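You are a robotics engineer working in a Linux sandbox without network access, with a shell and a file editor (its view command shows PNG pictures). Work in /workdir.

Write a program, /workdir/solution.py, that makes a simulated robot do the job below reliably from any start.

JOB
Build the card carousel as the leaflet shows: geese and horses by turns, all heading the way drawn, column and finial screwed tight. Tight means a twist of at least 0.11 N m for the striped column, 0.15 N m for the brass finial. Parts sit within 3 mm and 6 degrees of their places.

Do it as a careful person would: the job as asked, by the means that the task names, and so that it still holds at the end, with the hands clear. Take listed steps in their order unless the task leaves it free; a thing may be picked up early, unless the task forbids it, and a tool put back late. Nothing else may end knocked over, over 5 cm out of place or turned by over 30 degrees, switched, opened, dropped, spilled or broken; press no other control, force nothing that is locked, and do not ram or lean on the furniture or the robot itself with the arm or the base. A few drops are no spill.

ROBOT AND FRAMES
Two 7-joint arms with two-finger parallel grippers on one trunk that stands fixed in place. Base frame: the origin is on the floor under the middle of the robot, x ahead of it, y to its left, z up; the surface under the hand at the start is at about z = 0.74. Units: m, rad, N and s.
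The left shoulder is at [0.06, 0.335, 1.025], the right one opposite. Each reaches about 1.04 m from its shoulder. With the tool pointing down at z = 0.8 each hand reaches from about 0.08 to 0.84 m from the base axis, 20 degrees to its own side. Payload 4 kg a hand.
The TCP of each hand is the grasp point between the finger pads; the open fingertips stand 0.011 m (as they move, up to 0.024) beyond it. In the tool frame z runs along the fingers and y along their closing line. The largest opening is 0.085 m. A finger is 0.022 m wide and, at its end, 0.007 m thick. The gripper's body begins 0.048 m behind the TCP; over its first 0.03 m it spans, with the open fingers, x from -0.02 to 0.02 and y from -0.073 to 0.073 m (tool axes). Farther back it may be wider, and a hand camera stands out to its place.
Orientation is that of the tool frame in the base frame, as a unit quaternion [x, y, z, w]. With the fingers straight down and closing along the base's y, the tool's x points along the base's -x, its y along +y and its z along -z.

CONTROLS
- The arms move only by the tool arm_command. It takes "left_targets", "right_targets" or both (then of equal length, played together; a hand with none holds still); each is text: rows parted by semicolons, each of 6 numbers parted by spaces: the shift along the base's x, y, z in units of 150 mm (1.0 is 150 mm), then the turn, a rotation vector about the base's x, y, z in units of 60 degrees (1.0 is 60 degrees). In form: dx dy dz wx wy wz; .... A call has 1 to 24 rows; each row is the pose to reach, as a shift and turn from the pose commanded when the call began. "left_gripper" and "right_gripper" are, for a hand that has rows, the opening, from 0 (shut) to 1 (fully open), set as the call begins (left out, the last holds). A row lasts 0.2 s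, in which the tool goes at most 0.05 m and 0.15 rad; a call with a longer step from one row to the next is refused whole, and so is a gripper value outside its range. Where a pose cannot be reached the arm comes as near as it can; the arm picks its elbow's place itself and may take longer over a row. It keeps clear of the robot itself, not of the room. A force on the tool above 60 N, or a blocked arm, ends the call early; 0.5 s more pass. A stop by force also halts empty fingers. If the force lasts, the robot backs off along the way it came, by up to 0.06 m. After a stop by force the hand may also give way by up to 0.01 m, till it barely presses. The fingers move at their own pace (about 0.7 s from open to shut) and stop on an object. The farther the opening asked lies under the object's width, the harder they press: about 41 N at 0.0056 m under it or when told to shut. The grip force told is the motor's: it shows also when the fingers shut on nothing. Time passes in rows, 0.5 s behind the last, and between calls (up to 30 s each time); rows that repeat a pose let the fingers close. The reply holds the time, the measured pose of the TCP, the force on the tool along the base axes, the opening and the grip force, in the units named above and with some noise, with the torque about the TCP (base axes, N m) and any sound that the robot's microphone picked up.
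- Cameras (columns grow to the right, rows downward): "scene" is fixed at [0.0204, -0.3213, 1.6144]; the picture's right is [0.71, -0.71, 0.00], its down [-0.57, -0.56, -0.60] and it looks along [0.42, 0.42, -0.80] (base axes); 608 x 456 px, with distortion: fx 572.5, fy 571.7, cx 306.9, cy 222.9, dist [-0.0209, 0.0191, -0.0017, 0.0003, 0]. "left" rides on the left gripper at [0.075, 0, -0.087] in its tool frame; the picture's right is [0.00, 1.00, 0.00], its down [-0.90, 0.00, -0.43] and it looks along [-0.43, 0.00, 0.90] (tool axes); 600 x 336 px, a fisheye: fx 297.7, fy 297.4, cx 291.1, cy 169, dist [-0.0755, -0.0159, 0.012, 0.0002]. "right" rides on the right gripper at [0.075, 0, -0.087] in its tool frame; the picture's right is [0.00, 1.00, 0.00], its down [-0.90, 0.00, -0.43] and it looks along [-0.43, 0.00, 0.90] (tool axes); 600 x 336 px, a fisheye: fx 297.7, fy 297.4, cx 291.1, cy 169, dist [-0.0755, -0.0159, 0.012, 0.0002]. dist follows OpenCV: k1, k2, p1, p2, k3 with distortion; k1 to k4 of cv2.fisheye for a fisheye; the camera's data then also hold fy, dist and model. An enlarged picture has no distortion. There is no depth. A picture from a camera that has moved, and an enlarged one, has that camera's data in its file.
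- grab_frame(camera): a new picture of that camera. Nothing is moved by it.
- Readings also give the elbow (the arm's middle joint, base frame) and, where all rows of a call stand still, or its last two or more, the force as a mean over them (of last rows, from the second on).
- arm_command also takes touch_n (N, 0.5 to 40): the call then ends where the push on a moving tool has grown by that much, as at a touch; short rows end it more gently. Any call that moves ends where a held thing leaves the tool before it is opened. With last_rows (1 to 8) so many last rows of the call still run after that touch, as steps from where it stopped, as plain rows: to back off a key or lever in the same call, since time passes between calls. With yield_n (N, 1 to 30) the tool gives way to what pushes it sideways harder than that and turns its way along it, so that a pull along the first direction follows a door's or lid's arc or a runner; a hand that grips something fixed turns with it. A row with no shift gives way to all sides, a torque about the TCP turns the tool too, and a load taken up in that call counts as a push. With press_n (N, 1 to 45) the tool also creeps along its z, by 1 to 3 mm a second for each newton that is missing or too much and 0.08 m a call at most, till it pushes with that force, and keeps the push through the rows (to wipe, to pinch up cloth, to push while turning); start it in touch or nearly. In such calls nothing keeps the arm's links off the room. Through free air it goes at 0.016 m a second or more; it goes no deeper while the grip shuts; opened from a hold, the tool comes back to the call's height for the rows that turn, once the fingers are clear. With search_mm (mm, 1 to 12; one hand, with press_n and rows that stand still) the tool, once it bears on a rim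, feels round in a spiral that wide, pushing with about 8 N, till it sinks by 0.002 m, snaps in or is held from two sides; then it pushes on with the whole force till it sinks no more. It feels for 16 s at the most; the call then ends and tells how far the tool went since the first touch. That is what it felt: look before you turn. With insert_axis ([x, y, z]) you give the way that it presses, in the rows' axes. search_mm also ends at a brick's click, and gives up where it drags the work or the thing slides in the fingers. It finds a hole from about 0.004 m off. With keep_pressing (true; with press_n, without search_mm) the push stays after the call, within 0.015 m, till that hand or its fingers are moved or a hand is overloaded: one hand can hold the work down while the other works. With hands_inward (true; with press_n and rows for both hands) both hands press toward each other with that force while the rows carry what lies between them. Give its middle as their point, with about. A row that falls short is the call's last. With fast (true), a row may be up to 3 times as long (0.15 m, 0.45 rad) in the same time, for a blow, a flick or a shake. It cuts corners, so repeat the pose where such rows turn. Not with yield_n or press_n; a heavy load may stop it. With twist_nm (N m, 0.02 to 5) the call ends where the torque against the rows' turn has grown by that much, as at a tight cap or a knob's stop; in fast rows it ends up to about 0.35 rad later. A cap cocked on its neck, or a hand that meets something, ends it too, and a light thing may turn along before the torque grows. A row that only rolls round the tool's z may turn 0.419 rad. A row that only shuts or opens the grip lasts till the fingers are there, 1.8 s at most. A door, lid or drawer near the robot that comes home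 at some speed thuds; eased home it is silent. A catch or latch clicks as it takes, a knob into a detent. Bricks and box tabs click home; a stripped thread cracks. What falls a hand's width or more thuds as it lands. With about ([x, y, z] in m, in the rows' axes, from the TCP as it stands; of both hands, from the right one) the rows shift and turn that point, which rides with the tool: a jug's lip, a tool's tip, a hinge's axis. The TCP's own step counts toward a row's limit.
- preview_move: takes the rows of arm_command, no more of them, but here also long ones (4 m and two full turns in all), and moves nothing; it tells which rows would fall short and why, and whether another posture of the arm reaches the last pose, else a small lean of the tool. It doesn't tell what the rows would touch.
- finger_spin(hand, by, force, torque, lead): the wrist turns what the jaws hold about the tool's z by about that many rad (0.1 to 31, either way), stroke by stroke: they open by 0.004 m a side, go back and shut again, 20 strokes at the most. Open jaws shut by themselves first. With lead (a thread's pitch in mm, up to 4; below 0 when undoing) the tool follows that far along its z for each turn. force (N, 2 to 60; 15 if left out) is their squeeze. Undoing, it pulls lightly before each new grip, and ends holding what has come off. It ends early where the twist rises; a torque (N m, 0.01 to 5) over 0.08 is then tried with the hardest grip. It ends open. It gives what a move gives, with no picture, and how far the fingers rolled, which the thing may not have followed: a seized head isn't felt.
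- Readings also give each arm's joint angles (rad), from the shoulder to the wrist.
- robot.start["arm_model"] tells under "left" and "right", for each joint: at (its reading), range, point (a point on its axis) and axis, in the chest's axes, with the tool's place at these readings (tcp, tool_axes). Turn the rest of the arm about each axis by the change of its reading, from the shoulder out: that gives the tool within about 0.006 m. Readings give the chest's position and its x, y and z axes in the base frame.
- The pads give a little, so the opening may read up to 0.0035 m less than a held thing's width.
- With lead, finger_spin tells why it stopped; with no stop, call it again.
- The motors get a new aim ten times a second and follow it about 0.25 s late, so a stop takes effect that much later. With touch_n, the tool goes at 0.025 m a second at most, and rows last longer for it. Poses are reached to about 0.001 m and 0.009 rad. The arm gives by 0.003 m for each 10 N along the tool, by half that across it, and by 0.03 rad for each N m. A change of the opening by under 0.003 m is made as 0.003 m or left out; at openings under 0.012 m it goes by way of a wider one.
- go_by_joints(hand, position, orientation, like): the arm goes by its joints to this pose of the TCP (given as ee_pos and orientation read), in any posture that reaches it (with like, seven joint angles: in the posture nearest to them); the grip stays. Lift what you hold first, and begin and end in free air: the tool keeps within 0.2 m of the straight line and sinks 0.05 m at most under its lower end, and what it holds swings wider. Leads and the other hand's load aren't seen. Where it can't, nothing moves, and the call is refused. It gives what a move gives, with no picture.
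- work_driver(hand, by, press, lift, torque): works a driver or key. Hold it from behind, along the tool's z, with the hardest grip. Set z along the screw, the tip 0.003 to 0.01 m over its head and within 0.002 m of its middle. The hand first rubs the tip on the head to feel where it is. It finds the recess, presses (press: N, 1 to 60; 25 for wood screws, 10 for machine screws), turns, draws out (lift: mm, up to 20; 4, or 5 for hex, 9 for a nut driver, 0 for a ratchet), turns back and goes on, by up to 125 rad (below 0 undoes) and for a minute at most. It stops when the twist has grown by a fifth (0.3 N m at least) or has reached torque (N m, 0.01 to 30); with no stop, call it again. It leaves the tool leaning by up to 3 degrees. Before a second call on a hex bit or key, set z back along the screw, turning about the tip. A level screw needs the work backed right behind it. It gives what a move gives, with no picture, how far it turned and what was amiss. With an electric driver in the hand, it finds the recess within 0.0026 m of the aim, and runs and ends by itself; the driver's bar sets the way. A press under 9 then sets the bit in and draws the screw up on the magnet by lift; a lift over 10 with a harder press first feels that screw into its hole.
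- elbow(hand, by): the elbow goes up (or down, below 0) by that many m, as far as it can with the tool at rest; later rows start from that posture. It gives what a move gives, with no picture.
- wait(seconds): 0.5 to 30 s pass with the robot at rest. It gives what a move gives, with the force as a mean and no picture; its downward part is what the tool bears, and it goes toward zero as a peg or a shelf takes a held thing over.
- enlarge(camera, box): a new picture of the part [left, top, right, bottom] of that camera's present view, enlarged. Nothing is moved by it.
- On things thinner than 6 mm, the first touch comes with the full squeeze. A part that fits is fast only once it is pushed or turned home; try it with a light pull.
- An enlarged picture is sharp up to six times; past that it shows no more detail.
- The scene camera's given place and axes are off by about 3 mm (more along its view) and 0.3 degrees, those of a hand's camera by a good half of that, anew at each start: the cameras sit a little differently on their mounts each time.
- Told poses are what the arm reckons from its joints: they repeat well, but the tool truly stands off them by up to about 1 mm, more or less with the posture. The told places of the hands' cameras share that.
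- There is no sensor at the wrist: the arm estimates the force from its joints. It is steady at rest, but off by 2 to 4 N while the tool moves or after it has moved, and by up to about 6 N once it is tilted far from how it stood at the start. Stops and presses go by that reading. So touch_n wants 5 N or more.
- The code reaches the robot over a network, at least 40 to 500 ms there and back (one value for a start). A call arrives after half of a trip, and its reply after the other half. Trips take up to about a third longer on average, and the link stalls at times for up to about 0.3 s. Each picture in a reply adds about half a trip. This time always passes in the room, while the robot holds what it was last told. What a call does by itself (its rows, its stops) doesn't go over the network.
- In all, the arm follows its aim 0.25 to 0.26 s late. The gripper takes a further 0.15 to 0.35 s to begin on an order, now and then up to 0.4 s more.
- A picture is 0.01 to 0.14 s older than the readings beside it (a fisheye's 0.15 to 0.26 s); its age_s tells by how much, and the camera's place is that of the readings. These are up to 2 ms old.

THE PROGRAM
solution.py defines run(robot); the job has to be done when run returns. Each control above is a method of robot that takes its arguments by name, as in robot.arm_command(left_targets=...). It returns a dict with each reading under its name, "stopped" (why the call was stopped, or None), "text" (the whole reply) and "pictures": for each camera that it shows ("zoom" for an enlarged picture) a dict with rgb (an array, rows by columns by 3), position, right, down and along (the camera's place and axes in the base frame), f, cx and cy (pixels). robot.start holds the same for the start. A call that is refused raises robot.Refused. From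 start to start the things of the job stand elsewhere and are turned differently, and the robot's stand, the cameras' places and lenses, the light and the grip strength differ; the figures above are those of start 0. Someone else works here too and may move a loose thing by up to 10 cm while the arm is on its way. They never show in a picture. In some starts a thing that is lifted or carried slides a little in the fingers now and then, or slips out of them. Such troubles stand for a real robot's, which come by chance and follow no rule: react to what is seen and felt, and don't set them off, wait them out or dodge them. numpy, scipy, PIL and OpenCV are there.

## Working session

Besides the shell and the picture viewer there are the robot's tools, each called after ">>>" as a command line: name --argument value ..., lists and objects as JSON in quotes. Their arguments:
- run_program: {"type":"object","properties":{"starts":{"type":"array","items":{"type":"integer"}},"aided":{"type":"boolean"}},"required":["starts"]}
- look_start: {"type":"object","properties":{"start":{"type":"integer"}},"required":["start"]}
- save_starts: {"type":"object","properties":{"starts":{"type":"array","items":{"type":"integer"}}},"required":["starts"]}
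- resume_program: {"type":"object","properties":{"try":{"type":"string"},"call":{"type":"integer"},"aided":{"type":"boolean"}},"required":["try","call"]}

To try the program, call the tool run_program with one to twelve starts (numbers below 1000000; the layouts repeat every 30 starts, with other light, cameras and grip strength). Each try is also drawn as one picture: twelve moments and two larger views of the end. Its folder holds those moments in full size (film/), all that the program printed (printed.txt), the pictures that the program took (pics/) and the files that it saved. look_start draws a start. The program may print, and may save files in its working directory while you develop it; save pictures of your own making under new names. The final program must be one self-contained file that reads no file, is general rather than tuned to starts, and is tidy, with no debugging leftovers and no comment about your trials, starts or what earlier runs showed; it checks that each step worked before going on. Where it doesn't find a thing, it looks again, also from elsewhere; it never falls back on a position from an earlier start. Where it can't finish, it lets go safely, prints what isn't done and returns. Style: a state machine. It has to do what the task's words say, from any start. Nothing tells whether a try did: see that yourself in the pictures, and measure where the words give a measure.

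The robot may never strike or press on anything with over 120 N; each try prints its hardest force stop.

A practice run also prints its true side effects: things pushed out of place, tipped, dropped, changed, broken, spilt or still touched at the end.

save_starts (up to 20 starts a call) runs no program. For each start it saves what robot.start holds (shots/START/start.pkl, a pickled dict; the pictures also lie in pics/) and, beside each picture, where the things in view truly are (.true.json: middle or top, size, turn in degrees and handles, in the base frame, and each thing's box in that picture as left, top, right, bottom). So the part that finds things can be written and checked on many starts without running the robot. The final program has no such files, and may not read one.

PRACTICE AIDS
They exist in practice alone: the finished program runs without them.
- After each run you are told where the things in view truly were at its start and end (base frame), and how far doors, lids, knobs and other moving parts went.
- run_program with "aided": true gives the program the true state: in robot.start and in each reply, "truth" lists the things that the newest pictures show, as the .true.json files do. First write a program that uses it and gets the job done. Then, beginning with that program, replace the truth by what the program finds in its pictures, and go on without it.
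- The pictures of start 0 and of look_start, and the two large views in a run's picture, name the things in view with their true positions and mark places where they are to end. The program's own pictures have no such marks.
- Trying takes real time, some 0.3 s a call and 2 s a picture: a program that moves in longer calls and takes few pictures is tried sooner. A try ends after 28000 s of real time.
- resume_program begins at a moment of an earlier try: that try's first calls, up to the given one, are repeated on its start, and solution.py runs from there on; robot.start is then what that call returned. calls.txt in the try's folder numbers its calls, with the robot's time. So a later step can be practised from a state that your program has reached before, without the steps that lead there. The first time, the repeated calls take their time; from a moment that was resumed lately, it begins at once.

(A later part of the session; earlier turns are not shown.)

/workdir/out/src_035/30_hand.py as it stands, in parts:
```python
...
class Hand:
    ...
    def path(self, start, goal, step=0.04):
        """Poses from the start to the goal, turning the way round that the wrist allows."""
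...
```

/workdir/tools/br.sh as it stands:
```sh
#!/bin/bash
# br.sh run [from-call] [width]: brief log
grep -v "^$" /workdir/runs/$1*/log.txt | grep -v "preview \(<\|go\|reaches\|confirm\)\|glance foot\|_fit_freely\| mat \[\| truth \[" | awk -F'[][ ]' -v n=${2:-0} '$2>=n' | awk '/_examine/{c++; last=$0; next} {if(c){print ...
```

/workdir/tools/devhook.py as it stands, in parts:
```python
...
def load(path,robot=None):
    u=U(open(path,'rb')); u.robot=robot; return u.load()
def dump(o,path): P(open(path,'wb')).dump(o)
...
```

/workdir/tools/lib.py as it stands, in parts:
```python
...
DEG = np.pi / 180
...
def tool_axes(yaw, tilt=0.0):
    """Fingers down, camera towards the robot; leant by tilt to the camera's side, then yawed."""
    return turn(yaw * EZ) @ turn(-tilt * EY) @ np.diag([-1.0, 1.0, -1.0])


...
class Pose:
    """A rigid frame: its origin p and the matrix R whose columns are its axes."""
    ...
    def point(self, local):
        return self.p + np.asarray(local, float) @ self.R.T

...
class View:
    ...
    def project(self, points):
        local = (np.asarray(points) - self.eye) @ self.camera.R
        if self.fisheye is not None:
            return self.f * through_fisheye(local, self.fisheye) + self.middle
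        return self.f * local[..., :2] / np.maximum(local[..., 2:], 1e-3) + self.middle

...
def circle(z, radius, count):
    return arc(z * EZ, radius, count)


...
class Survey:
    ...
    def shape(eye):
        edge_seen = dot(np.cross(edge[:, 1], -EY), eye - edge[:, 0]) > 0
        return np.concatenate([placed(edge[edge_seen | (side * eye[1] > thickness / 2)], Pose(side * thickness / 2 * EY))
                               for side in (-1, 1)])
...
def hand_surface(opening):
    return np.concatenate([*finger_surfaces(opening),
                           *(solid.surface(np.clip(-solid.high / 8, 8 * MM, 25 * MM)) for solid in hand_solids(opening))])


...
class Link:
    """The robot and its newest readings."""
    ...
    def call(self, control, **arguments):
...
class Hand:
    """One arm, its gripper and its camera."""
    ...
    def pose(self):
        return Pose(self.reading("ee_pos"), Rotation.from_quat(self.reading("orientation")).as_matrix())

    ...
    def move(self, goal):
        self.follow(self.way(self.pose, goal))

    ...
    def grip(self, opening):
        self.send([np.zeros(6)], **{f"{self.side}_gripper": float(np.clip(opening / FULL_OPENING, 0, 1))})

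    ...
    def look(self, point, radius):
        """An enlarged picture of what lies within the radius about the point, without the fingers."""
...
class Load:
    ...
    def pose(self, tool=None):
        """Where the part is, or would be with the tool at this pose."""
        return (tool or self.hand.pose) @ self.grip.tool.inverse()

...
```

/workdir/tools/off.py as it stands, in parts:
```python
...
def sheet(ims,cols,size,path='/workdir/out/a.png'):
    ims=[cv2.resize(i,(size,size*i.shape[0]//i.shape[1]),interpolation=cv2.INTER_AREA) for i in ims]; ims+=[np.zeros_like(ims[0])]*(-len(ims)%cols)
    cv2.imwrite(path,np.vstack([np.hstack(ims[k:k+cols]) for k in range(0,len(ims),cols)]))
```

>>> run_program --starts '[54,55,56,57,58,59]' --aided true

```text
start 54: the program ran to its end; ended at 1788 s after 1513 calls; force stops 0; side effects: cr canopy is still touched; picture: runs/046_start54/film.png
truly, at the start (base frame, m): carousel base middle [0.514, -0.046, 0.78], turned -92.0 degrees; plastic washer middle [0.352, 0.094, 0.759], turned -92.0 degrees; carousel deck middle [0.386, 0.213, 0.762], turned -92.0 degrees; carousel goose middle [0.484, -0.2, 0.801], turned -92.0 degrees; carousel horse middle [0.482, -0.275, 0.801], turned -92.0 degrees; carousel goose middle [0.56, -0.352, 0.801], turned -92.0 degrees; carousel horse middle [0.564, -0.203, 0.801], turned -92.0 degrees; carousel goose middle [0.562, -0.277, 0.801], turned -92.0 degrees; carousel horse middle [0.48, -0.35, 0.801], turned -92.0 degrees; striped canopy middle [0.548, 0.218, 0.773], turned -92.0 degrees; pennant flag middle [0.372, -0.295, 0.777], turned -92.0 degrees; striped column middle [0.646, 0.081, 0.755], turned 142.0 degrees; brass finial middle [0.376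, -0.144, 0.762], turned -113.0 degrees; carousel project board middle [0.459, -0.044, 0.751], turned -92.0 degrees; tree layer middle [0.576, -0.615, 0.799], turned -90.0 degrees; battery light bar middle [0.529, -0.615, 0.757], turned -90.0 degrees
truly, at the end (base frame, m): carousel base middle [0.515, -0.045, 0.78], turned -107.0 degrees; carousel deck middle [0.515, -0.044, 0.786], turned 163.0 degrees; carousel goose middle [0.465, -0.056, 0.824], turned -77.0 degrees; carousel horse middle [0.5, -0.094, 0.824], turned -17.0 degrees; carousel goose middle [0.53, 0.006, 0.824], turned 162.0 degrees; carousel horse middle [0.566, -0.032, 0.824], turned 102.0 degrees; carousel goose middle [0.551, -0.082, 0.824], turned 43.0 degrees; carousel horse middle [0.479, -0.006, 0.824], turned -135.0 degrees; striped canopy middle [0.515, -0.045, 0.896], turned 161.0 degrees; pennant flag middle [0.372, -0.295, 0.777], turned -92.0 degrees; striped column middle [0.515, -0.045, 0.865], turned 91.0 degrees; brass finial middle [0.495, 0.079, 0.762], turned 39.0 degrees; carousel project board middle [0.459, -0.045, 0.751], turned -92.0 degrees; carousel leaflet middle [0.785, -0.039, 0.873], turned -93.0 degrees
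MOUNT: the right arm did not get through: the held thing left the tool (injected)
MOUNT: the right arm did not get through: the held thing left the tool (injected)
MOUNT: the left arm did not get through: the held thing left the tool (injected)
PICK: the fingers met something on their way down to the finial
PICK: the fingers met something on their way down to the finial
PICK: the fingers met something on their way down to the finial
PICK: the fingers met something on their way down to the finial
PICK: no hand can get at the finial
PICK: the fingers met something on their way down to the finial
PICK: no hand can get at the finial
PICK: the fingers met something on their way down to the finial
PICK: the fingers met something on their way down to the finial

start 55: the program ran to its end; ended at 2611 s after 1488 calls; force stops 0; side effects: none; picture: runs/046_start55/film.png
truly, at the start (base frame, m): carousel base middle [0.578, -0.094, 0.78], turned -89.0 degrees; plastic washer middle [0.411, 0.038, 0.759], turned -89.0 degrees; carousel deck middle [0.438, 0.158, 0.762], turned -89.0 degrees; carousel goose middle [0.556, -0.25, 0.801], turned -89.0 degrees; carousel horse middle [0.557, -0.325, 0.801], turned -89.0 degrees; carousel goose middle [0.639, -0.398, 0.801], turned -89.0 degrees; carousel horse middle [0.636, -0.248, 0.801], turned -89.0 degrees; carousel goose middle [0.637, -0.323, 0.801], turned -89.0 degrees; carousel horse middle [0.559, -0.4, 0.801], turned -89.0 degrees; striped canopy middle [0.6, 0.171, 0.773], turned -89.0 degrees; pennant flag middle [0.448, -0.35, 0.777], turned -89.0 degrees; striped column middle [0.616, 0.041, 0.814], turned -89.0 degrees; brass finial middle [0.429, -0.26, 0.762], turned -122.0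 degrees; carousel project board middle [0.523, -0.095, 0.751], turned -89.0 degrees; tree layer middle [0.626, -0.665, 0.799], turned -90.0 degrees; battery light bar middle [0.579, -0.665, 0.757], turned -90.0 degrees
truly, at the end (base frame, m): carousel base middle [0.512, -0.025, 0.78], turned -120.0 degrees; carousel deck middle [0.512, -0.024, 0.786], turned -150.0 degrees; carousel goose middle [0.538, 0.021, 0.824], turned 151.0 degrees; carousel horse middle [0.524, 0.104, 0.759], turned -31.0 degrees; carousel goose middle [0.537, -0.069, 0.824], turned 31.0 degrees; carousel horse middle [0.564, -0.024, 0.824], turned 91.0 degrees; carousel goose middle [0.46, -0.025, 0.824], turned -91.0 degrees; carousel horse middle [0.559, -0.4, 0.801], turned -89.0 degrees; striped canopy middle [0.6, 0.171, 0.773], turned -89.0 degrees; pennant flag middle [0.448, -0.35, 0.777], turned -89.0 degrees; striped column middle [0.512, -0.025, 0.865], turned -134.0 degrees; brass finial middle [0.429, -0.26, 0.762], turned -122.0 degrees; carousel project board middle [0.523, -0.095, 0.751], turned -89.0 degrees; carousel leaflet middle [0.84, -0.119, 0.873], turned -93.0 degrees
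CALIBRATE: the base is not where it was seen
MOUNT: the right arm did not get through: the held thing left the tool (injected)
FIND: the deck is not in sight
FIND: the deck is not in sight
FIND: the deck is not in sight
MOUNT: the right arm did not get through: the held thing left the tool (injected)
FIND: the horse is not in sight
FIND: the horse is not in sight
FIND: the horse is not in sight
FIND: the horse is not in sight
FIND: the horse is not in sight
FIND: the horse is not in sight

start 56: the program ran to its end; ended at 1843 s after 1407 calls; force stops 0; side effects: none; picture: runs/046_start56/film.png
truly, at the start (base frame, m): carousel base middle [0.624, -0.079, 0.78], turned -91.0 degrees; plastic washer middle [0.46, 0.057, 0.759], turned -91.0 degrees; carousel deck middle [0.492, 0.177, 0.762], turned -91.0 degrees; carousel goose middle [0.597, -0.234, 0.801], turned -91.0 degrees; carousel horse middle [0.596, -0.309, 0.801], turned -91.0 degrees; carousel goose middle [0.675, -0.385, 0.801], turned -91.0 degrees; carousel horse middle [0.677, -0.235, 0.801], turned -91.0 degrees; carousel goose middle [0.676, -0.31, 0.801], turned -91.0 degrees; carousel horse middle [0.595, -0.384, 0.801], turned -91.0 degrees; striped canopy middle [0.654, 0.185, 0.773], turned -91.0 degrees; pennant flag middle [0.486, -0.331, 0.777], turned -91.0 degrees; striped column middle [0.735, 0.065, 0.764], turned 0.0 degrees; brass finial middle [0.445, -0.215, 0.762], turned 32.0 degrees; carousel project board middle [0.569, -0.079, 0.751], turned -91.0 degrees
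truly, at the end (base frame, m): carousel base middle [0.623, -0.079, 0.78], turned -117.0 degrees; carousel deck middle [0.623, -0.079, 0.786], turned -129.0 degrees; carousel goose middle [0.574, -0.097, 0.824], turned -69.0 degrees; carousel horse middle [0.614, -0.13, 0.824], turned -9.0 degrees; carousel goose middle [0.665, -0.113, 0.824], turned 50.0 degrees; carousel horse middle [0.585, -0.052, 0.824], turned -130.0 degrees; carousel goose middle [0.631, -0.031, 0.824], turned 171.0 degrees; carousel horse middle [0.671, -0.06, 0.824], turned 110.0 degrees; striped canopy middle [0.578, 0.026, 0.816], turned -41.0 degrees; pennant flag middle [0.486, -0.331, 0.777], turned -91.0 degrees; striped column middle [0.623, -0.079, 0.865], turned -98.0 degrees; brass finial middle [0.445, -0.215, 0.762], turned 32.0 degrees; carousel project board middle [0.569, -0.079, 0.751], turned -91.0 degrees; carousel leaflet middle [0.893, -0.083, 0.873], turned -91.0 degrees
MOUNT: the right arm did not get through: the held thing left the tool (injected)
MOUNT: the right arm did not get through: the held thing left the tool (injected)
MOUNT: the left arm did not get through: the held thing left the tool (injected)
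FIND: the canopy is not in sight
FIND: the canopy is not in sight
FIND: the canopy is not in sight
FIND: the canopy is not in sight
FIND: the canopy is not in sight
FIND: the canopy is not in sight
FIND: the canopy is not in sight
FIND: the canopy is not in sight
FIND: the canopy is not in sight

start 57: the program ran to its end; ended at 2237 s after 1332 calls; force stops 0; side effects: none; picture: runs/046_start57/film.png
truly, at the start (base frame, m): carousel base middle [0.507, 0.015, 0.78], turned -89.0 degrees; plastic washer middle [0.341, 0.149, 0.759], turned -89.0 degrees; carousel deck middle [0.318, 0.284, 0.762], turned 19.0 degrees; carousel goose middle [0.483, -0.14, 0.801], turned -89.0 degrees; carousel horse middle [0.484, -0.215, 0.801], turned -89.0 degrees; carousel goose middle [0.565, -0.289, 0.801], turned -89.0 degrees; carousel horse middle [0.563, -0.14, 0.801], turned -89.0 degrees; carousel goose middle [0.564, -0.214, 0.801], turned -89.0 degrees; carousel horse middle [0.485, -0.29, 0.801], turned -89.0 degrees; striped canopy middle [0.576, 0.284, 0.773], turned -6.0 degrees; pennant flag middle [0.374, -0.239, 0.777], turned -89.0 degrees; striped column middle [0.678, 0.054, 0.755], turned -165.0 degrees; brass finial middle [0.399, -0.115, 0.762], turned 125.0 degrees; carousel project board middle [0.452, 0.015, 0.751], turned -89.0 degrees; carousel leaflet middle [0.808, 0.031, 0.873], turned -92.0 degrees; tree layer middle [0.576, -0.565, 0.799], turned -90.0 degrees
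truly, at the end (base frame, m): carousel base middle [0.506, 0.016, 0.78], turned -116.0 degrees; carousel deck middle [0.505, 0.016, 0.786], turned 7.0 degrees; carousel goose middle [0.528, -0.061, 0.766], turned -48.0 degrees; carousel horse middle [0.484, -0.215, 0.801], turned -89.0 degrees; carousel goose middle [0.565, -0.289, 0.801], turned -89.0 degrees; carousel horse middle [0.563, -0.14, 0.801], turned -89.0 degrees; carousel goose middle [0.564, -0.214, 0.801], turned -89.0 degrees; carousel horse middle [0.485, -0.29, 0.801], turned -89.0 degrees; striped canopy middle [0.576, 0.284, 0.773], turned -6.0 degrees; pennant flag middle [0.374, -0.239, 0.777], turned -89.0 degrees; striped column middle [0.506, 0.016, 0.865], turned -74.0 degrees; brass finial middle [0.399, -0.115, 0.762], turned 125.0 degrees; tree layer middle [0.576, -0.565, 0.799], turned -90.0 degrees; battery light bar middle [0.529, -0.565, 0.757], turned -90.0 degrees; scalloped mount middle [0.624, -0.565, 0.799], turned -90.0 degrees; grass layer middle [0.675, -0.565, 0.799], turned -90.0 degrees
MOUNT: the right arm did not get through: the held thing left the tool (injected)
FIND: the goose is not in sight
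FIND: the goose is not in sight
FIND: the goose is not in sight
FIND: the goose is not in sight
FIND: the goose is not in sight
FIND: the goose is not in sight
FIND: the goose is not in sight
FIND: the goose is not in sight
FIND: the goose is not in sight
Not done: goose, goose, goose, horse, horse, horse, canopy, finial, flag

start 58: the program ran to its end; ended at 733 s after 648 calls; force stops 0; side effects: none; picture: runs/046_start58/film.png
truly, at the start (base frame, m): carousel base middle [0.545, 0.009, 0.78], turned -90.0 degrees; plastic washer middle [0.38, 0.144, 0.759], turned -90.0 degrees; carousel deck middle [0.373, 0.3, 0.762], turned -10.0 degrees; carousel goose middle [0.52, -0.146, 0.801], turned -90.0 degrees; carousel horse middle [0.52, -0.221, 0.801], turned -90.0 degrees; carousel goose middle [0.6, -0.296, 0.801], turned -90.0 degrees; carousel horse middle [0.6, -0.146, 0.801], turned -90.0 degrees; carousel goose middle [0.6, -0.221, 0.801], turned -90.0 degrees; carousel horse middle [0.52, -0.296, 0.801], turned -90.0 degrees; striped canopy middle [0.572, 0.274, 0.773], turned -90.0 degrees; pennant flag middle [0.41, -0.244, 0.777], turned -90.0 degrees; striped column middle [0.74, 0.135, 0.755], turned 176.0 degrees; brass finial middle [0.404, -0.027, 0.762], turned 147.0 degrees; carousel project board middle [0.49, 0.009, 0.751], turned -90.0 degrees; tree layer middle [0.626, -0.565, 0.799], turned -90.0 degrees
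truly, at the end (base frame, m): carousel base middle [0.582, 0.045, 0.78], turned -91.0 degrees; carousel deck middle [0.582, 0.046, 0.786], turned 120.0 degrees; carousel goose middle [0.52, -0.146, 0.801], turned -90.0 degrees; carousel horse middle [0.52, -0.221, 0.801], turned -90.0 degrees; carousel goose middle [0.6, -0.296, 0.801], turned -90.0 degrees; carousel horse middle [0.6, -0.146, 0.801], turned -90.0 degrees; carousel goose middle [0.6, -0.221, 0.801], turned -90.0 degrees; carousel horse middle [0.52, -0.296, 0.801], turned -90.0 degrees; striped canopy middle [0.572, 0.274, 0.773], turned -90.0 degrees; pennant flag middle [0.41, -0.244, 0.777], turned -90.0 degrees; striped column middle [0.74, 0.135, 0.755], turned 176.0 degrees; brass finial middle [0.404, -0.027, 0.762], turned 147.0 degrees; tree layer middle [0.626, -0.565, 0.799], turned -90.0 degrees; battery light bar middle [0.579, -0.565, 0.757], turned -90.0 degrees; scalloped mount middle [0.674, -0.565, 0.799], turned -90.0 degrees; grass layer middle [0.725, -0.565, 0.799], turned -90.0 degrees
CALIBRATE: the base is not where it was seen
PICK: no hand can get at the column
PICK: no hand can get at the column
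PICK: no hand can get at the column
PICK: no hand can get at the column
PICK: no hand can get at the column
PICK: no hand can get at the column
PICK: no hand can get at the column
PICK: no hand can get at the column
PICK: no hand can get at the column
PICK: no hand can get at the column
Not done: column, goose, goose, goose, horse, horse, horse, canopy, finial, flag

start 59: the program ran to its end; ended at 1350 s after 1034 calls; force stops 0; side effects: none; picture: runs/046_start59/film.png
truly, at the start (base frame, m): carousel base middle [0.447, -0.073, 0.78], turned -88.0 degrees; plastic washer middle [0.277, 0.056, 0.759], turned -88.0 degrees; carousel deck middle [0.303, 0.177, 0.762], turned -88.0 degrees; carousel goose middle [0.427, -0.229, 0.801], turned -88.0 degrees; carousel horse middle [0.429, -0.304, 0.801], turned -88.0 degrees; carousel goose middle [0.512, -0.376, 0.801], turned -88.0 degrees; carousel horse middle [0.507, -0.226, 0.801], turned -88.0 degrees; carousel goose middle [0.509, -0.301, 0.801], turned -88.0 degrees; carousel horse middle [0.432, -0.379, 0.801], turned -88.0 degrees; striped canopy middle [0.477, 0.182, 0.773], turned 91.0 degrees; pennant flag middle [0.32, -0.33, 0.777], turned -88.0 degrees; striped column middle [0.482, 0.063, 0.814], turned -88.0 degrees; brass finial middle [0.365, -0.23, 0.762], turned 119.0 degrees; carousel project board middle [0.392, -0.075, 0.751], turned -88.0 degrees; tree layer middle [0.526, -0.665, 0.799], turned -90.0 degrees; scalloped mount middle [0.574, -0.665, 0.799], turned -90.0 degrees
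truly, at the end (base frame, m): carousel base middle [0.447, -0.072, 0.78], turned -95.0 degrees; carousel deck middle [0.448, -0.071, 0.786], turned -169.0 degrees; carousel goose middle [0.409, -0.106, 0.824], turned -49.0 degrees; carousel horse middle [0.398, -0.055, 0.824], turned -108.0 degrees; carousel horse middle [0.487, -0.037, 0.824], turned 130.0 degrees; carousel goose middle [0.497, -0.089, 0.824], turned 71.0 degrees; carousel horse middle [0.458, -0.122, 0.824], turned 11.0 degrees; striped canopy middle [0.448, -0.072, 0.896], turned 105.0 degrees; pennant flag middle [0.447, -0.084, 0.962], turned -88.0 degrees; striped column middle [0.447, -0.072, 0.865], turned 147.0 degrees; brass finial middle [0.447, -0.072, 0.933], turned 154.0 degrees; tree layer middle [0.526, -0.665, 0.799], turned -90.0 degrees; battery light bar middle [0.479, -0.665, 0.757], turned -90.0 degrees; scalloped mount middle [0.574, -0.665, 0.799], turned -90.0 degrees; grass layer middle [0.625, -0.665, 0.799], turned -90.0 degrees; sky layer middle [0.67, -0.665, 0.799], turned -90.0 degrees
MOUNT: the right arm did not get through: the held thing left the tool (injected)
FIND: the horse is not in sight
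MOUNT: the left arm did not get through: the held thing left the tool (injected)
The carousel is built.
```

```bash
cd /workdir; for s in 54 55 56 57 58 59; do grep -h "DROP" runs/046_start$s/log.txt; tail -1 runs/046_start$s/log.txt | cut -c1-80; done; n=$(grep "DROP finial" runs/046_start54/log.txt | sed 's/^\[\([0-9]*\).*/\1/'); bash tools/br.sh 046_start54 $n | head -60
```

```text
[61 139s] DROP washer [513.  -45.9 836.9]
[329 913s] DROP goose [ 561.8 -277.5  855.9]
[624 1662s] DROP finial [ 391.4 -117.5  869.8]
[958 2330s]    truth [('dec', 786, 0), ('goo', 824, 0), ('goo', 824, 0), ('goo',
[132 363s] DROP deck [463.6 -97.  823.8]
[537 1677s] DROP horse [495.3  58.8 872. ]
[888 3194s] == RECOVER horse 7 t=2610 previews 600
[151 385s] DROP column [540.4  -4.4 796.9]
[466 1347s] DROP horse [669.9 -60.6 887.4]
[552 1585s] DROP canopy [579.6  32.1 942.8]
[869 2276s]    truth [('dec', 786, 0), ('goo', 824, 0), ('goo', 824, 3), ('goo',
[248 759s] DROP goose [482.6 -93.2 803.1]
[781 2680s]    truth [('dec', 786, 0)]
[348 862s]    truth [('dec', 786, 0)]
[93 245s] DROP deck [ 537.8 -128.8  847.5]
[462 1335s] DROP horse [ 458.2 -122.5  828. ]
[703 1998s]    truth [('dec', 786, 0), ('goo', 824, 0), ('goo', 824, 0), ('goo',
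[624] DROP finial [391.4 -117.5 869.8]
[625] l {'left': 0.423} p [440.4 -36.8 950.4] F [-1.6 -0.5 0.5] Tz 0.05 w 35.8 g 0 ['heard: thud'] 
[627] l {'left': 0.0} p [440.6 -36.8 969.8] F [-0.9 0. 1. ] Tz -0.07 w 0.0 g 17 
[627] !! TROUBLE the left arm did not get through: the held thing left the tool (injected)
[627] == RECOVER finial 10 t=1196 previews 306
[628] l {'left': 0.141} p [440.6 -36.8 969.8] F [-0.9 -0.1 1.1] Tz -0.08 w 12.2 g 0 
[629] == SURVEY finial 10 t=1198 previews 306
[631] l {'left': 1.0} p [369.6 200.9 1032.2] F [-1.1 0. 1.2] Tz 0.09 w 85.1 g 0 
[641] r {'right': 1.0} p [369.3 -138.2 1032.3] F [0.3 0.6 0.4] Tz -0.07 w 85.1 g 0 
[648] TRUTH [([0.376, -0.144, 0.868], -113.0, 0), ([0.39, -0.117, 0.885], -110.0, 0), ([0.395, -0.06, 0.76], -90.0, 113)]
[648] == FIND finial 10 t=1223 previews 323
[656] f149_finial_examine sup 0.91 p [406.5 -62.3 765.5] loc [-4.5 3.3 4. ] rot [8.7 22.8 -0. ] TRUE d[1. 0. -0.] tilt 113 yaw -90.0 (est lean 112.7 yaw -189) (x6)
[656] == PICK finial 10 t=1245 previews 327
[656] plan 2.82 w24 o36 right z [0.67, -0.08, -0.73] x [-0.72, 0.13, -0.68]
[657] r {'right': 0.423} p [372.8 -102.5 883.1] F [1.9 2.1 -1. ] Tz 0.09 w 36.5 g 0 
[661] f151_finial_last_look sup 0.83 p [407.2 -61.8 765.5] loc [0.2 -0.6 -0.5] rot [-0.1 -0. -0. ] TRUE d[0. -0. -0.] tilt 113 yaw -90.0 (est lean 112.7 yaw -188)
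[663] r {'touch_n': 10} p [383.6 -59.3 774.6] F [1.8 1.3 0.2] Tz 0.10 w 36.5 g 0 
[664] r {'right': 0.0} p [384. -58.7 774.9] F [1.7 1.3 0.9] Tz 0.04 w 24.0 g 22 
[665] == RELAY finial 10 t=1279 previews 333
[669] f152_finial_measure_load sup 1.00 p [507.5 70.5 786.9] loc [0.2 -0.1 -0.6] rot [-0.1 0.1 -0.4] TRUE d[0. 1. 0.] tilt 90 yaw -120.0 (est lean 90.4 yaw -210)
[671] r {'touch_n': 9} p [490.6 80.5 792.4] F [0.7 0.8 1.3] Tz 0.05 w 24.0 g 22 
[673] r {'touch_n': 9} p [491.5 80.9 786.4] F [0.3 0.5 1.1] Tz 0.08 w 24.0 g 22 
[675] r {'touch_n': 9} p [491.4 80.2 791.9] F [0.4 0.6 0.7] Tz -0.03 w 24.0 g 23 
[677] r {'touch_n': 9} p [491.2 80.1 786.2] F [1.3 0.2 1.1] Tz 0.04 w 24.0 g 23 
[679] r {'touch_n': 6} p [491. 80.1 778.9] F [-0.4 0.5 2.7] Tz 0.04 w 24.0 g 23 
[680] r {'right': 0.423} p [491.2 80.1 776.9] F [0.2 -0.1 1.1] Tz 0.08 w 35.5 g 0 
[681] == FIND finial 10 t=1298 previews 335
[686] f153_finial_examine sup 0.94 p [507.8 73.2 760.5] loc [2.5 -2.3 0.3] rot [0.1 0.4 0. ] TRUE d[-0. -0. 1.] tilt 90 yaw -120.0 (est lean 90.4 yaw -210) (x1)
[686] == PICK finial 10 t=1305 previews 339
[686] plan 0.47 w24 o36 right z [0.62, -0.36, -0.7] x [0.61, -0.35, 0.71]
[688] f155_finial_last_look sup 0.98 p [508.1 71. 760.5] loc [0. 1.7 -1.4] rot [0. -0. 0.] TRUE d[-0. 2. 1.] tilt 90 yaw -120.0 (est lean 90.4 yaw -210)
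[690] r {'touch_n': 10} p [486.8 85.1 776.2] F [0.3 1.2 -0.5] Tz 0.05 w 35.5 g 0 
[691] r {'right': 0.0} p [486.8 85.2 776.3] F [0.2 1.3 -0.4] Tz 0.05 w 23.7 g 22 
[692] == RELAY finial 10 t=1315 previews 342
[695] f156_finial_measure_load sup 0.97 p [494.5 78.1 775.1] loc [-0.3 0.1 0.7] rot [0.3 -0.1 0.3] TRUE d[0. 1. 0.] tilt 0 yaw 39.0 (est lean 0.4 yaw -39)
[697] r {'touch_n': 9} p [483.1 88. 784.3] F [1.3 1.6 0.3] Tz -0.01 w 23.7 g 23 
[699] r {'touch_n': 9} p [483.9 87.5 780.1] F [0.7 0.6 -0.2] Tz 0.06 w 23.7 g 23 
[701] r {'touch_n': 9} p [483.1 88.1 784.3] F [1.5 1.4 -0.3] Tz -0.12 w 23.7 g 23 
[703] r {'touch_n': 9} p [483. 87.9 779.7] F [1.2 1.5 -0.2] Tz -0.05 w 23.7 g 23 
[705] r {'touch_n': 6} p [483.3 88.3 774.1] F [0.9 0.3 0.5] Tz 0.13 w 23.7 g 23 STOP row 8 (right hand): the force on the tool changed by as much as was asked; the 
[706] r {'right': 0.423} p [483.3 88.3 774.1] F [1.2 0.4 -0.1] Tz 0.11 w 35.8 g 0 
[707] == FIND finial 10 t=1334 previews 344
[711] f157_finial_examine sup 0.86 p [495. 78.6 749. ] loc [-0.5 0.4 0. ] rot [0. 0. 0.] TRUE d[-0. 0. -0.] tilt 0 yaw 39.0 (est lean 0.0 yaw -40) (x1)
[711] == PICK finial 10 t=1339 previews 348
[711] plan 1.27 w24 o36 right z [0.0, 0.0, -1.0] x [0.17, 0.98, 0.0]
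[713] f159_finial_last_look sup 0.86 p [495. 78.9 749. ] loc [-0.2 0.2 0. ] rot [0. 0. 0.] TRUE d[-0. 0. -0.] tilt 0 yaw 39.0 (est lean 0.0 yaw -40)
[715] r {'touch_n': 10} p [495.2 79.3 797.7] F [-0.4 0.5 1. ] Tz -0.05 w 35.8 g 0 STOP row 5 (right hand): the force on the tool changed by as much as was asked; the 
[715] !! TROUBLE the fingers met something on their way down to the finial
[715] == RECOVER finial 10 t=1345 previews 351
[716] == SURVEY finial 10 t=1347 previews 351
[729] r {'right': 1.0} p [305.4 -176.6 1032.5] F [0.6 -0.3 1. ] Tz 0.04 w 85.1 g 0 
[736] TRUTH [([0.495, 0.079, 0.762], 39.0, 0)]
[736] == FIND finial 10 t=1376 previews 369
[741] f160_finial_examine sup 0.74 p [495.6 80.2 749. ] loc [-1.4 -0.8 0. ] rot [0. 0. 0.] TRUE d[-1. -1. -0.] tilt 0 yaw 39.0 (est lean 0.0 yaw 0) (x1)
[741] == PICK finial 10 t=1389 previews 374
[742] plan 0.96 w24 o36 right z [0.0, 0.0, -1.0] x [-0.26, 0.97, 0.0]
[743] r {'right': 0.423} p [380.6 -560.3 1049.5] F [0.9 0.1 0.7] Tz 0.04 w 35.5 g 0 
[746] f163_finial_last_look sup 0.83 p [495.1 77.9 747.2] loc [-0.7 -1.5 0. ] rot [0. 0. 0.] TRUE d[-0. 1. 1.] tilt 0 yaw 39.0 (est lean 0.1 yaw 0)
[748] r {'touch_n': 10} p [495.6 78.5 796.8] F [-0.5 1.2 1.9] Tz 0.00 w 35.5 g 0 STOP row 5 (right hand): the force on the tool changed by as much as was asked; the 
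[748] !! TROUBLE the fingers met something on their way down to the finial
```

View /workdir/runs/046_start54/film.png

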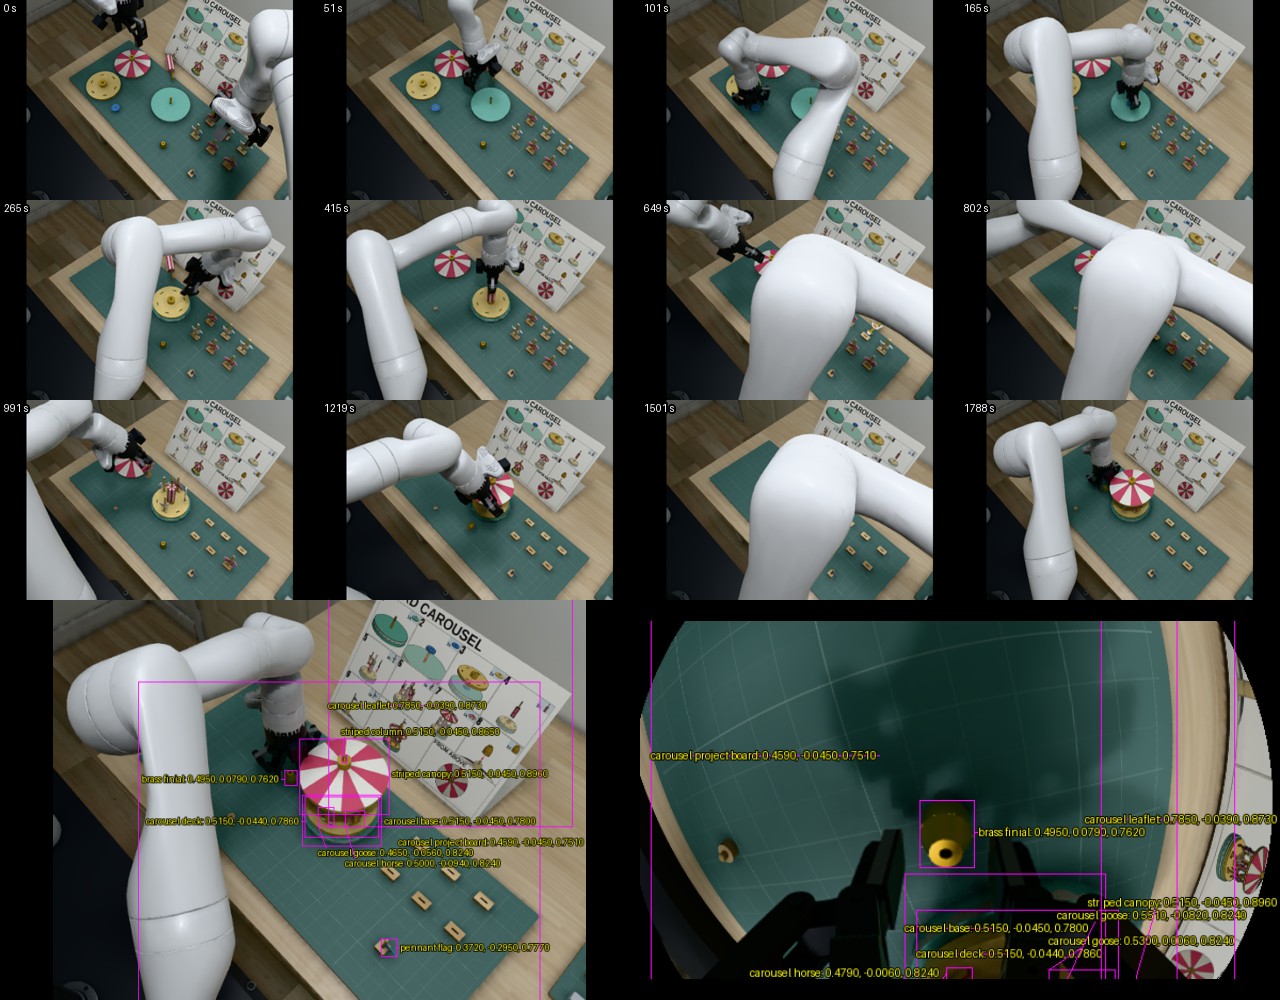

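```bash
cd /workdir && ls runs/046_start54/film; bash tools/br.sh 046_start54 748 | grep "touch_n\|plan\|TROUBLE" | head -30
```

```text
00_0s.png
01_51s.png
02_101s.png
03_165s.png
04_265s.png
05_415s.png
06_649s.png
07_802s.png
08_991s.png
09_1219s.png
10_1501s.png
11_1788s.png
[748] r {'touch_n': 10} p [495.6 78.5 796.8] F [-0.5 1.2 1.9] Tz 0.00 w 35.5 g 0 STOP row 5 (right hand): the force on the tool changed by as much as was asked; the 
[748] !! TROUBLE the fingers met something on their way down to the finial
[775] plan 1.84 w24 o36 right z [-0.0, 0.0, -1.0] x [-0.26, 0.97, 0.0]
[781] r {'touch_n': 10} p [495.6 79.1 797.2] F [0.2 0.4 1.1] Tz -0.04 w 35.5 g 0 STOP row 5 (right hand): the force on the tool changed by as much as was asked; the 
[781] !! TROUBLE the fingers met something on their way down to the finial
[808] plan 1.73 w24 o36 right z [-0.0, 0.0, -1.0] x [-0.26, 0.97, 0.0]
[814] r {'touch_n': 10} p [494.2 78.7 796.2] F [0.9 0.8 0.6] Tz -0.02 w 35.5 g 0 STOP row 5 (right hand): the force on the tool changed by as much as was asked; the 
[814] !! TROUBLE the fingers met something on their way down to the finial
[840] !! TROUBLE no hand can get at the finial
[864] plan 1.08 w24 o36 right z [0.0, 0.0, -1.0] x [-0.26, 0.97, 0.0]
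[870] r {'touch_n': 10} p [495.4 77.9 797.1] F [0.3 1.8 1.1] Tz 0.09 w 35.5 g 0 STOP row 5 (right hand): the force on the tool changed by as much as was asked; the 
[870] !! TROUBLE the fingers met something on their way down to the finial
[896] !! TROUBLE no hand can get at the finial
[921] plan 1.30 w24 o36 right z [-0.0, -0.0, -1.0] x [-0.5, 0.87, -0.0]
[927] r {'touch_n': 10} p [496.2 77.4 797.2] F [1.3 1. 0.5] Tz 0.08 w 35.5 g 0 STOP row 5 (right hand): the force on the tool changed by as much as was asked; the 
[927] !! TROUBLE the fingers met something on their way down to the finial
[953] plan 0.81 w24 o36 right z [0.0, 0.0, -1.0] x [0.26, 0.97, 0.0]
[958] r {'touch_n': 10} p [495.3 79.2 796.2] F [0.9 1.1 1.2] Tz 0.00 w 35.8 g 0 STOP row 6 (right hand): the force on the tool changed by as much as was asked; the 
[958] !! TROUBLE the fingers met something on their way down to the finial
```

```bash
cd /workdir && python3 - <<'E'
import cv2,numpy as np
d='runs/046_start54/film/'
A=[]
for f,(x,y) in [('00_0s',(470,280)),('04_265s',(410,150)),('08_991s',(230,90)),('09_1219s',(320,180)),('11_1788s',(270,130)),('05_415s',(330,130))]:
    im=cv2.imread(d+f+'.png'); h,w=im.shape[:2]; x0=np.clip(x-100,0,w-200); y0=np.clip(y-100,0,h-200)
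    c=im[y0:y0+200,x0:x0+200].astype(float); c=(255*(c/255)**.6).astype(np.uint8)
    A.append(cv2.resize(c,(480,480),interpolation=cv2.INTER_CUBIC))
print(im.shape)
cv2.imwrite('out/a.png',np.vstack([np.hstack(A[:3]),np.hstack(A[3:])]))
E
```

```text
(400, 640, 3)
```

View /workdir/out/a.png

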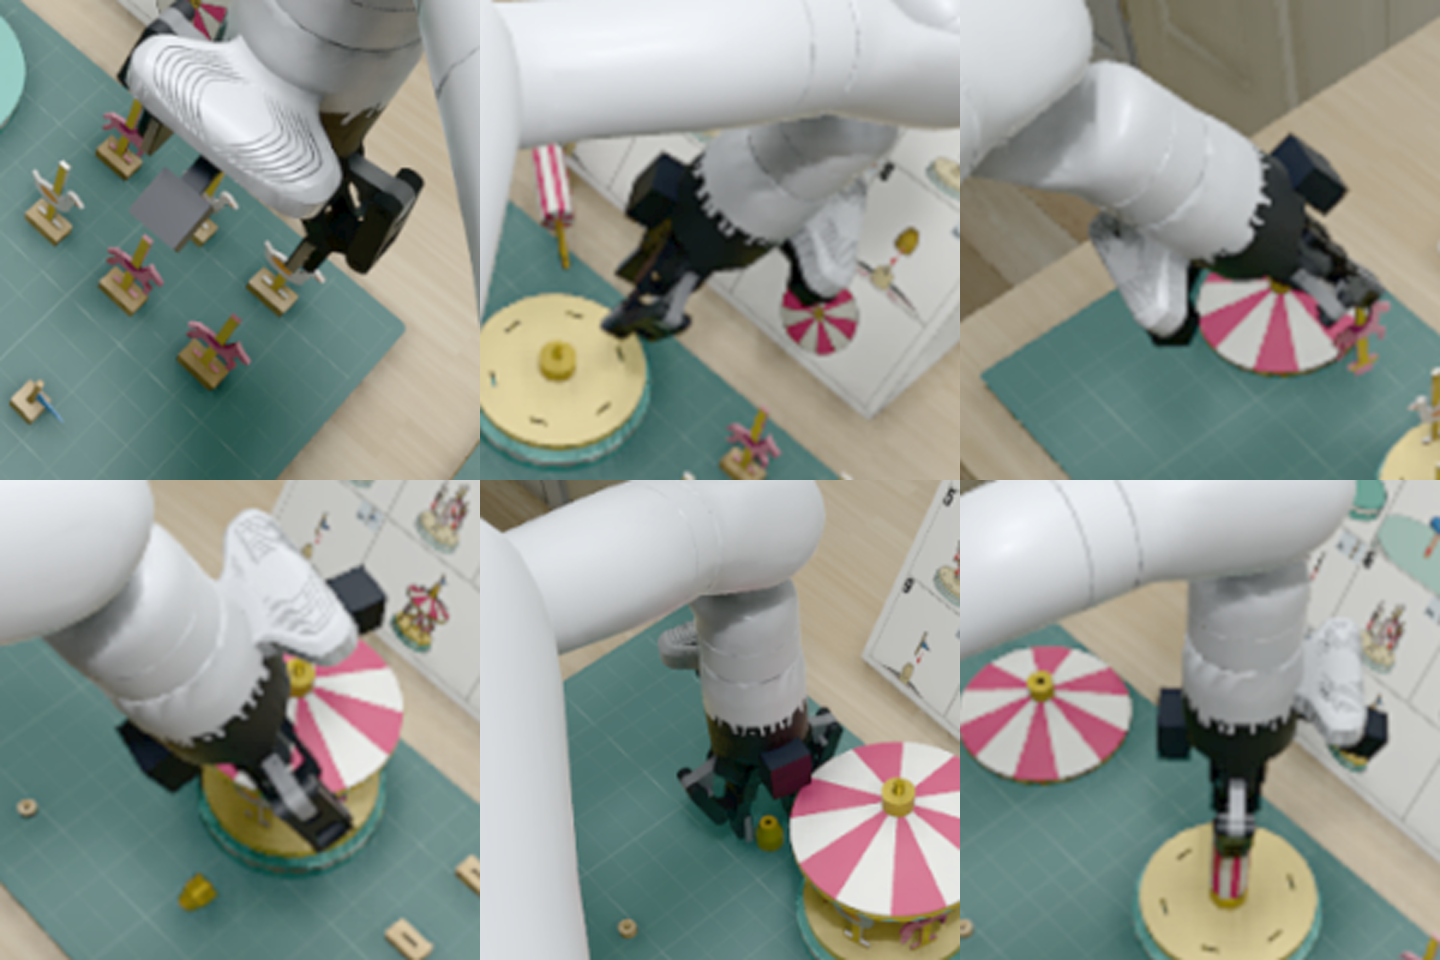

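```bash
cd /workdir && cat > solution.py <<'E'
import sys,pickle; sys.path.insert(0,'/workdir/tools')
from lib import *
def run(robot):
    link=Link(robot); L,R=Hand(link,'left'),Hand(link,'right'); out=[]
    def go(h,p): link.call('go_by_joints',hand=h.side,position=p.p.tolist(),orientation=Rotation.from_matrix(p.R).as_quat().tolist())
    go(R,Pose([.5,-.12,.95],tool_axes(-180*DEG)))
    for tilt,z in((-80,1.06),(-70,1.05),(-60,1.05)):
        try: go(L,Pose([.5,.17,z],tool_axes(90*DEG,-tilt*DEG))); break
        except Trouble as t: print(t)
    print(L.pose.p,L.pose.R)
    for yaw in(-180,-135,-90):
        R.move(Pose([.5,-.12,.95],tool_axes(yaw*DEG))); link.call('wait',seconds=.5)
        out.append((L.look(R.pose.point([0,0,-.12]),.2),R.pose,R.width))
    R.move(Pose([.5,-.12,.95],tool_axes(-180*DEG))); R.move(Pose([.5,-.12,.95],tool_axes(-270*DEG))); R.grip(.02)
    out.append((L.look(R.pose.point([0,0,-.12]),.2),R.pose,R.width))
    pickle.dump(out,open('hand.pkl','wb'))
E
```

```text
(no output)
```

>>> run_program --starts '[54]' --aided true

```text
start 54: the program ran to its end; ended at 26 s after 17 calls; force stops 0; side effects: none; picture: runs/047_start54/film.png
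truly, at the start (base frame, m): carousel base middle [0.514, -0.046, 0.78], turned -92.0 degrees; plastic washer middle [0.352, 0.094, 0.759], turned -92.0 degrees; carousel deck middle [0.386, 0.213, 0.762], turned -92.0 degrees; carousel goose middle [0.484, -0.2, 0.801], turned -92.0 degrees; carousel horse middle [0.482, -0.275, 0.801], turned -92.0 degrees; carousel goose middle [0.56, -0.352, 0.801], turned -92.0 degrees; carousel horse middle [0.564, -0.203, 0.801], turned -92.0 degrees; carousel goose middle [0.562, -0.277, 0.801], turned -92.0 degrees; carousel horse middle [0.48, -0.35, 0.801], turned -92.0 degrees; striped canopy middle [0.548, 0.218, 0.773], turned -92.0 degrees; pennant flag middle [0.372, -0.295, 0.777], turned -92.0 degrees; striped column middle [0.646, 0.081, 0.755], turned 142.0 degrees; brass finial middle [0.376, -0.144, 0.762], turned -113.0 degrees; carousel project board middle [0.459, -0.044, 0.751], turned -92.0 degrees; tree layer middle [0.576, -0.615, 0.799], turned -90.0 degrees; battery light bar middle [0.529, -0.615, 0.757], turned -90.0 degrees
truly, at the end (base frame, m): carousel base middle [0.514, -0.046, 0.78], turned -92.0 degrees; plastic washer middle [0.352, 0.094, 0.759], turned -92.0 degrees; carousel deck middle [0.386, 0.213, 0.762], turned -92.0 degrees; carousel goose middle [0.484, -0.2, 0.801], turned -92.0 degrees; carousel horse middle [0.482, -0.275, 0.801], turned -92.0 degrees; carousel goose middle [0.56, -0.352, 0.801], turned -92.0 degrees; carousel horse middle [0.564, -0.203, 0.801], turned -92.0 degrees; carousel goose middle [0.562, -0.277, 0.801], turned -92.0 degrees; carousel horse middle [0.48, -0.35, 0.801], turned -92.0 degrees; striped canopy middle [0.548, 0.218, 0.773], turned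 -92.0 degrees; pennant flag middle [0.372, -0.295, 0.777], turned -92.0 degrees; striped column middle [0.646, 0.081, 0.755], turned 142.0 degrees; brass finial middle [0.376, -0.144, 0.762], turned -113.0 degrees; carousel project board middle [0.459, -0.044, 0.751], turned -92.0 degrees; carousel leaflet middle [0.785, -0.039, 0.873], turned -93.0 degrees
go_by_joints was refused: it found no way there; nothing moved
go_by_joints was refused: it found no way there; nothing moved
go_by_joints was refused: it found no way there; nothing moved
[0.4525 0.0845 1.0746] [[-9.999980e-01 -1.999996e-06  1.999996e-03]
 [ 1.999996e-06  9.999980e-01  1.999996e-03]
 [-1.999996e-03  1.999996e-03 -9.999960e-01]]
```

```bash
cd /workdir && sed -i 's/tool_axes(90\*DEG,-tilt\*DEG)/tool_axes(90*DEG,tilt*DEG)/; s/for tilt,z in((-80,1.06),(-70,1.05),(-60,1.05))/for tilt,z in((-110,1.0),(-100,1.0),(-90,1.02),(-80,1.06),(-70,1.05))/' solution.py
```

```text
(no output)
```

>>> run_program --starts '[54]' --aided true

```text
start 54: the program ran to its end; ended at 31 s after 17 calls; force stops 0; side effects: none; picture: runs/048_start54/film.png
truly, at the start (base frame, m): carousel base middle [0.514, -0.046, 0.78], turned -92.0 degrees; plastic washer middle [0.352, 0.094, 0.759], turned -92.0 degrees; carousel deck middle [0.386, 0.213, 0.762], turned -92.0 degrees; carousel goose middle [0.484, -0.2, 0.801], turned -92.0 degrees; carousel horse middle [0.482, -0.275, 0.801], turned -92.0 degrees; carousel goose middle [0.56, -0.352, 0.801], turned -92.0 degrees; carousel horse middle [0.564, -0.203, 0.801], turned -92.0 degrees; carousel goose middle [0.562, -0.277, 0.801], turned -92.0 degrees; carousel horse middle [0.48, -0.35, 0.801], turned -92.0 degrees;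 striped canopy middle [0.548, 0.218, 0.773], turned -92.0 degrees; pennant flag middle [0.372, -0.295, 0.777], turned -92.0 degrees; striped column middle [0.646, 0.081, 0.755], turned 142.0 degrees; brass finial middle [0.376, -0.144, 0.762], turned -113.0 degrees; carousel project board middle [0.459, -0.044, 0.751], turned -92.0 degrees; tree layer middle [0.576, -0.615, 0.799], turned -90.0 degrees; battery light bar middle [0.529, -0.615, 0.757], turned -90.0 degrees
truly, at the end (base frame, m): carousel base middle [0.514, -0.046, 0.78], turned -92.0 degrees; plastic washer middle [0.352, 0.094, 0.759], turned -92.0 degrees; carousel deck middle [0.386, 0.213, 0.762], turned -92.0 degrees; carousel goose middle [0.484, -0.2, 0.801], turned -92.0 degrees; carousel horse middle [0.482, -0.275, 0.801], turned -92.0 degrees; carousel goose middle [0.56, -0.352, 0.801], turned -92.0 degrees; carousel horse middle [0.564, -0.203, 0.801], turned -92.0 degrees; carousel goose middle [0.562, -0.277, 0.801], turned -92.0 degrees; carousel horse middle [0.48, -0.35, 0.801], turned -92.0 degrees; striped canopy middle [0.548, 0.218, 0.773], turned -92.0 degrees; pennant flag middle [0.372, -0.295, 0.777], turned -92.0 degrees; striped column middle [0.646, 0.081, 0.755], turned 142.0 degrees; brass finial middle [0.376, -0.144, 0.762], turned -113.0 degrees; carousel project board middle [0.459, -0.044, 0.751], turned -92.0 degrees; carousel leaflet middle [0.785, -0.039, 0.873], turned -93.0 degrees
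go_by_joints was refused: it found no way there; nothing moved
go_by_joints was refused: it found no way there; nothing moved
[0.5002 0.1702 1.02  ] [[ 0. -1.  0.]
 [ 0.  0. -1.]
 [ 1.  0.  0.]]
```

```bash
cd /workdir && cat > tools/handfit.py <<'E'
import sys; sys.path.insert(0,"/workdir/tools")
from off import *
ims=[]
for v,pose,w in pickle.load(open('runs/048_start54/hand.pkl','rb')):
    im=(255*(np.nan_to_num(v.rgb)/255)**.55).astype(np.uint8)[...,::-1].copy(); S=1.3; im=cv2.resize(im,None,fx=S,fy=S)
    for u in v.project(pose.point(hand_surface(round(w,3))))*S: cv2.circle(im,tuple(int(x) for x in u),1,(255,0,255),-1)
    ims.append(im)
sheet(ims,2,700)
E
python3 tools/handfit.py
```

```text
(no output)
```

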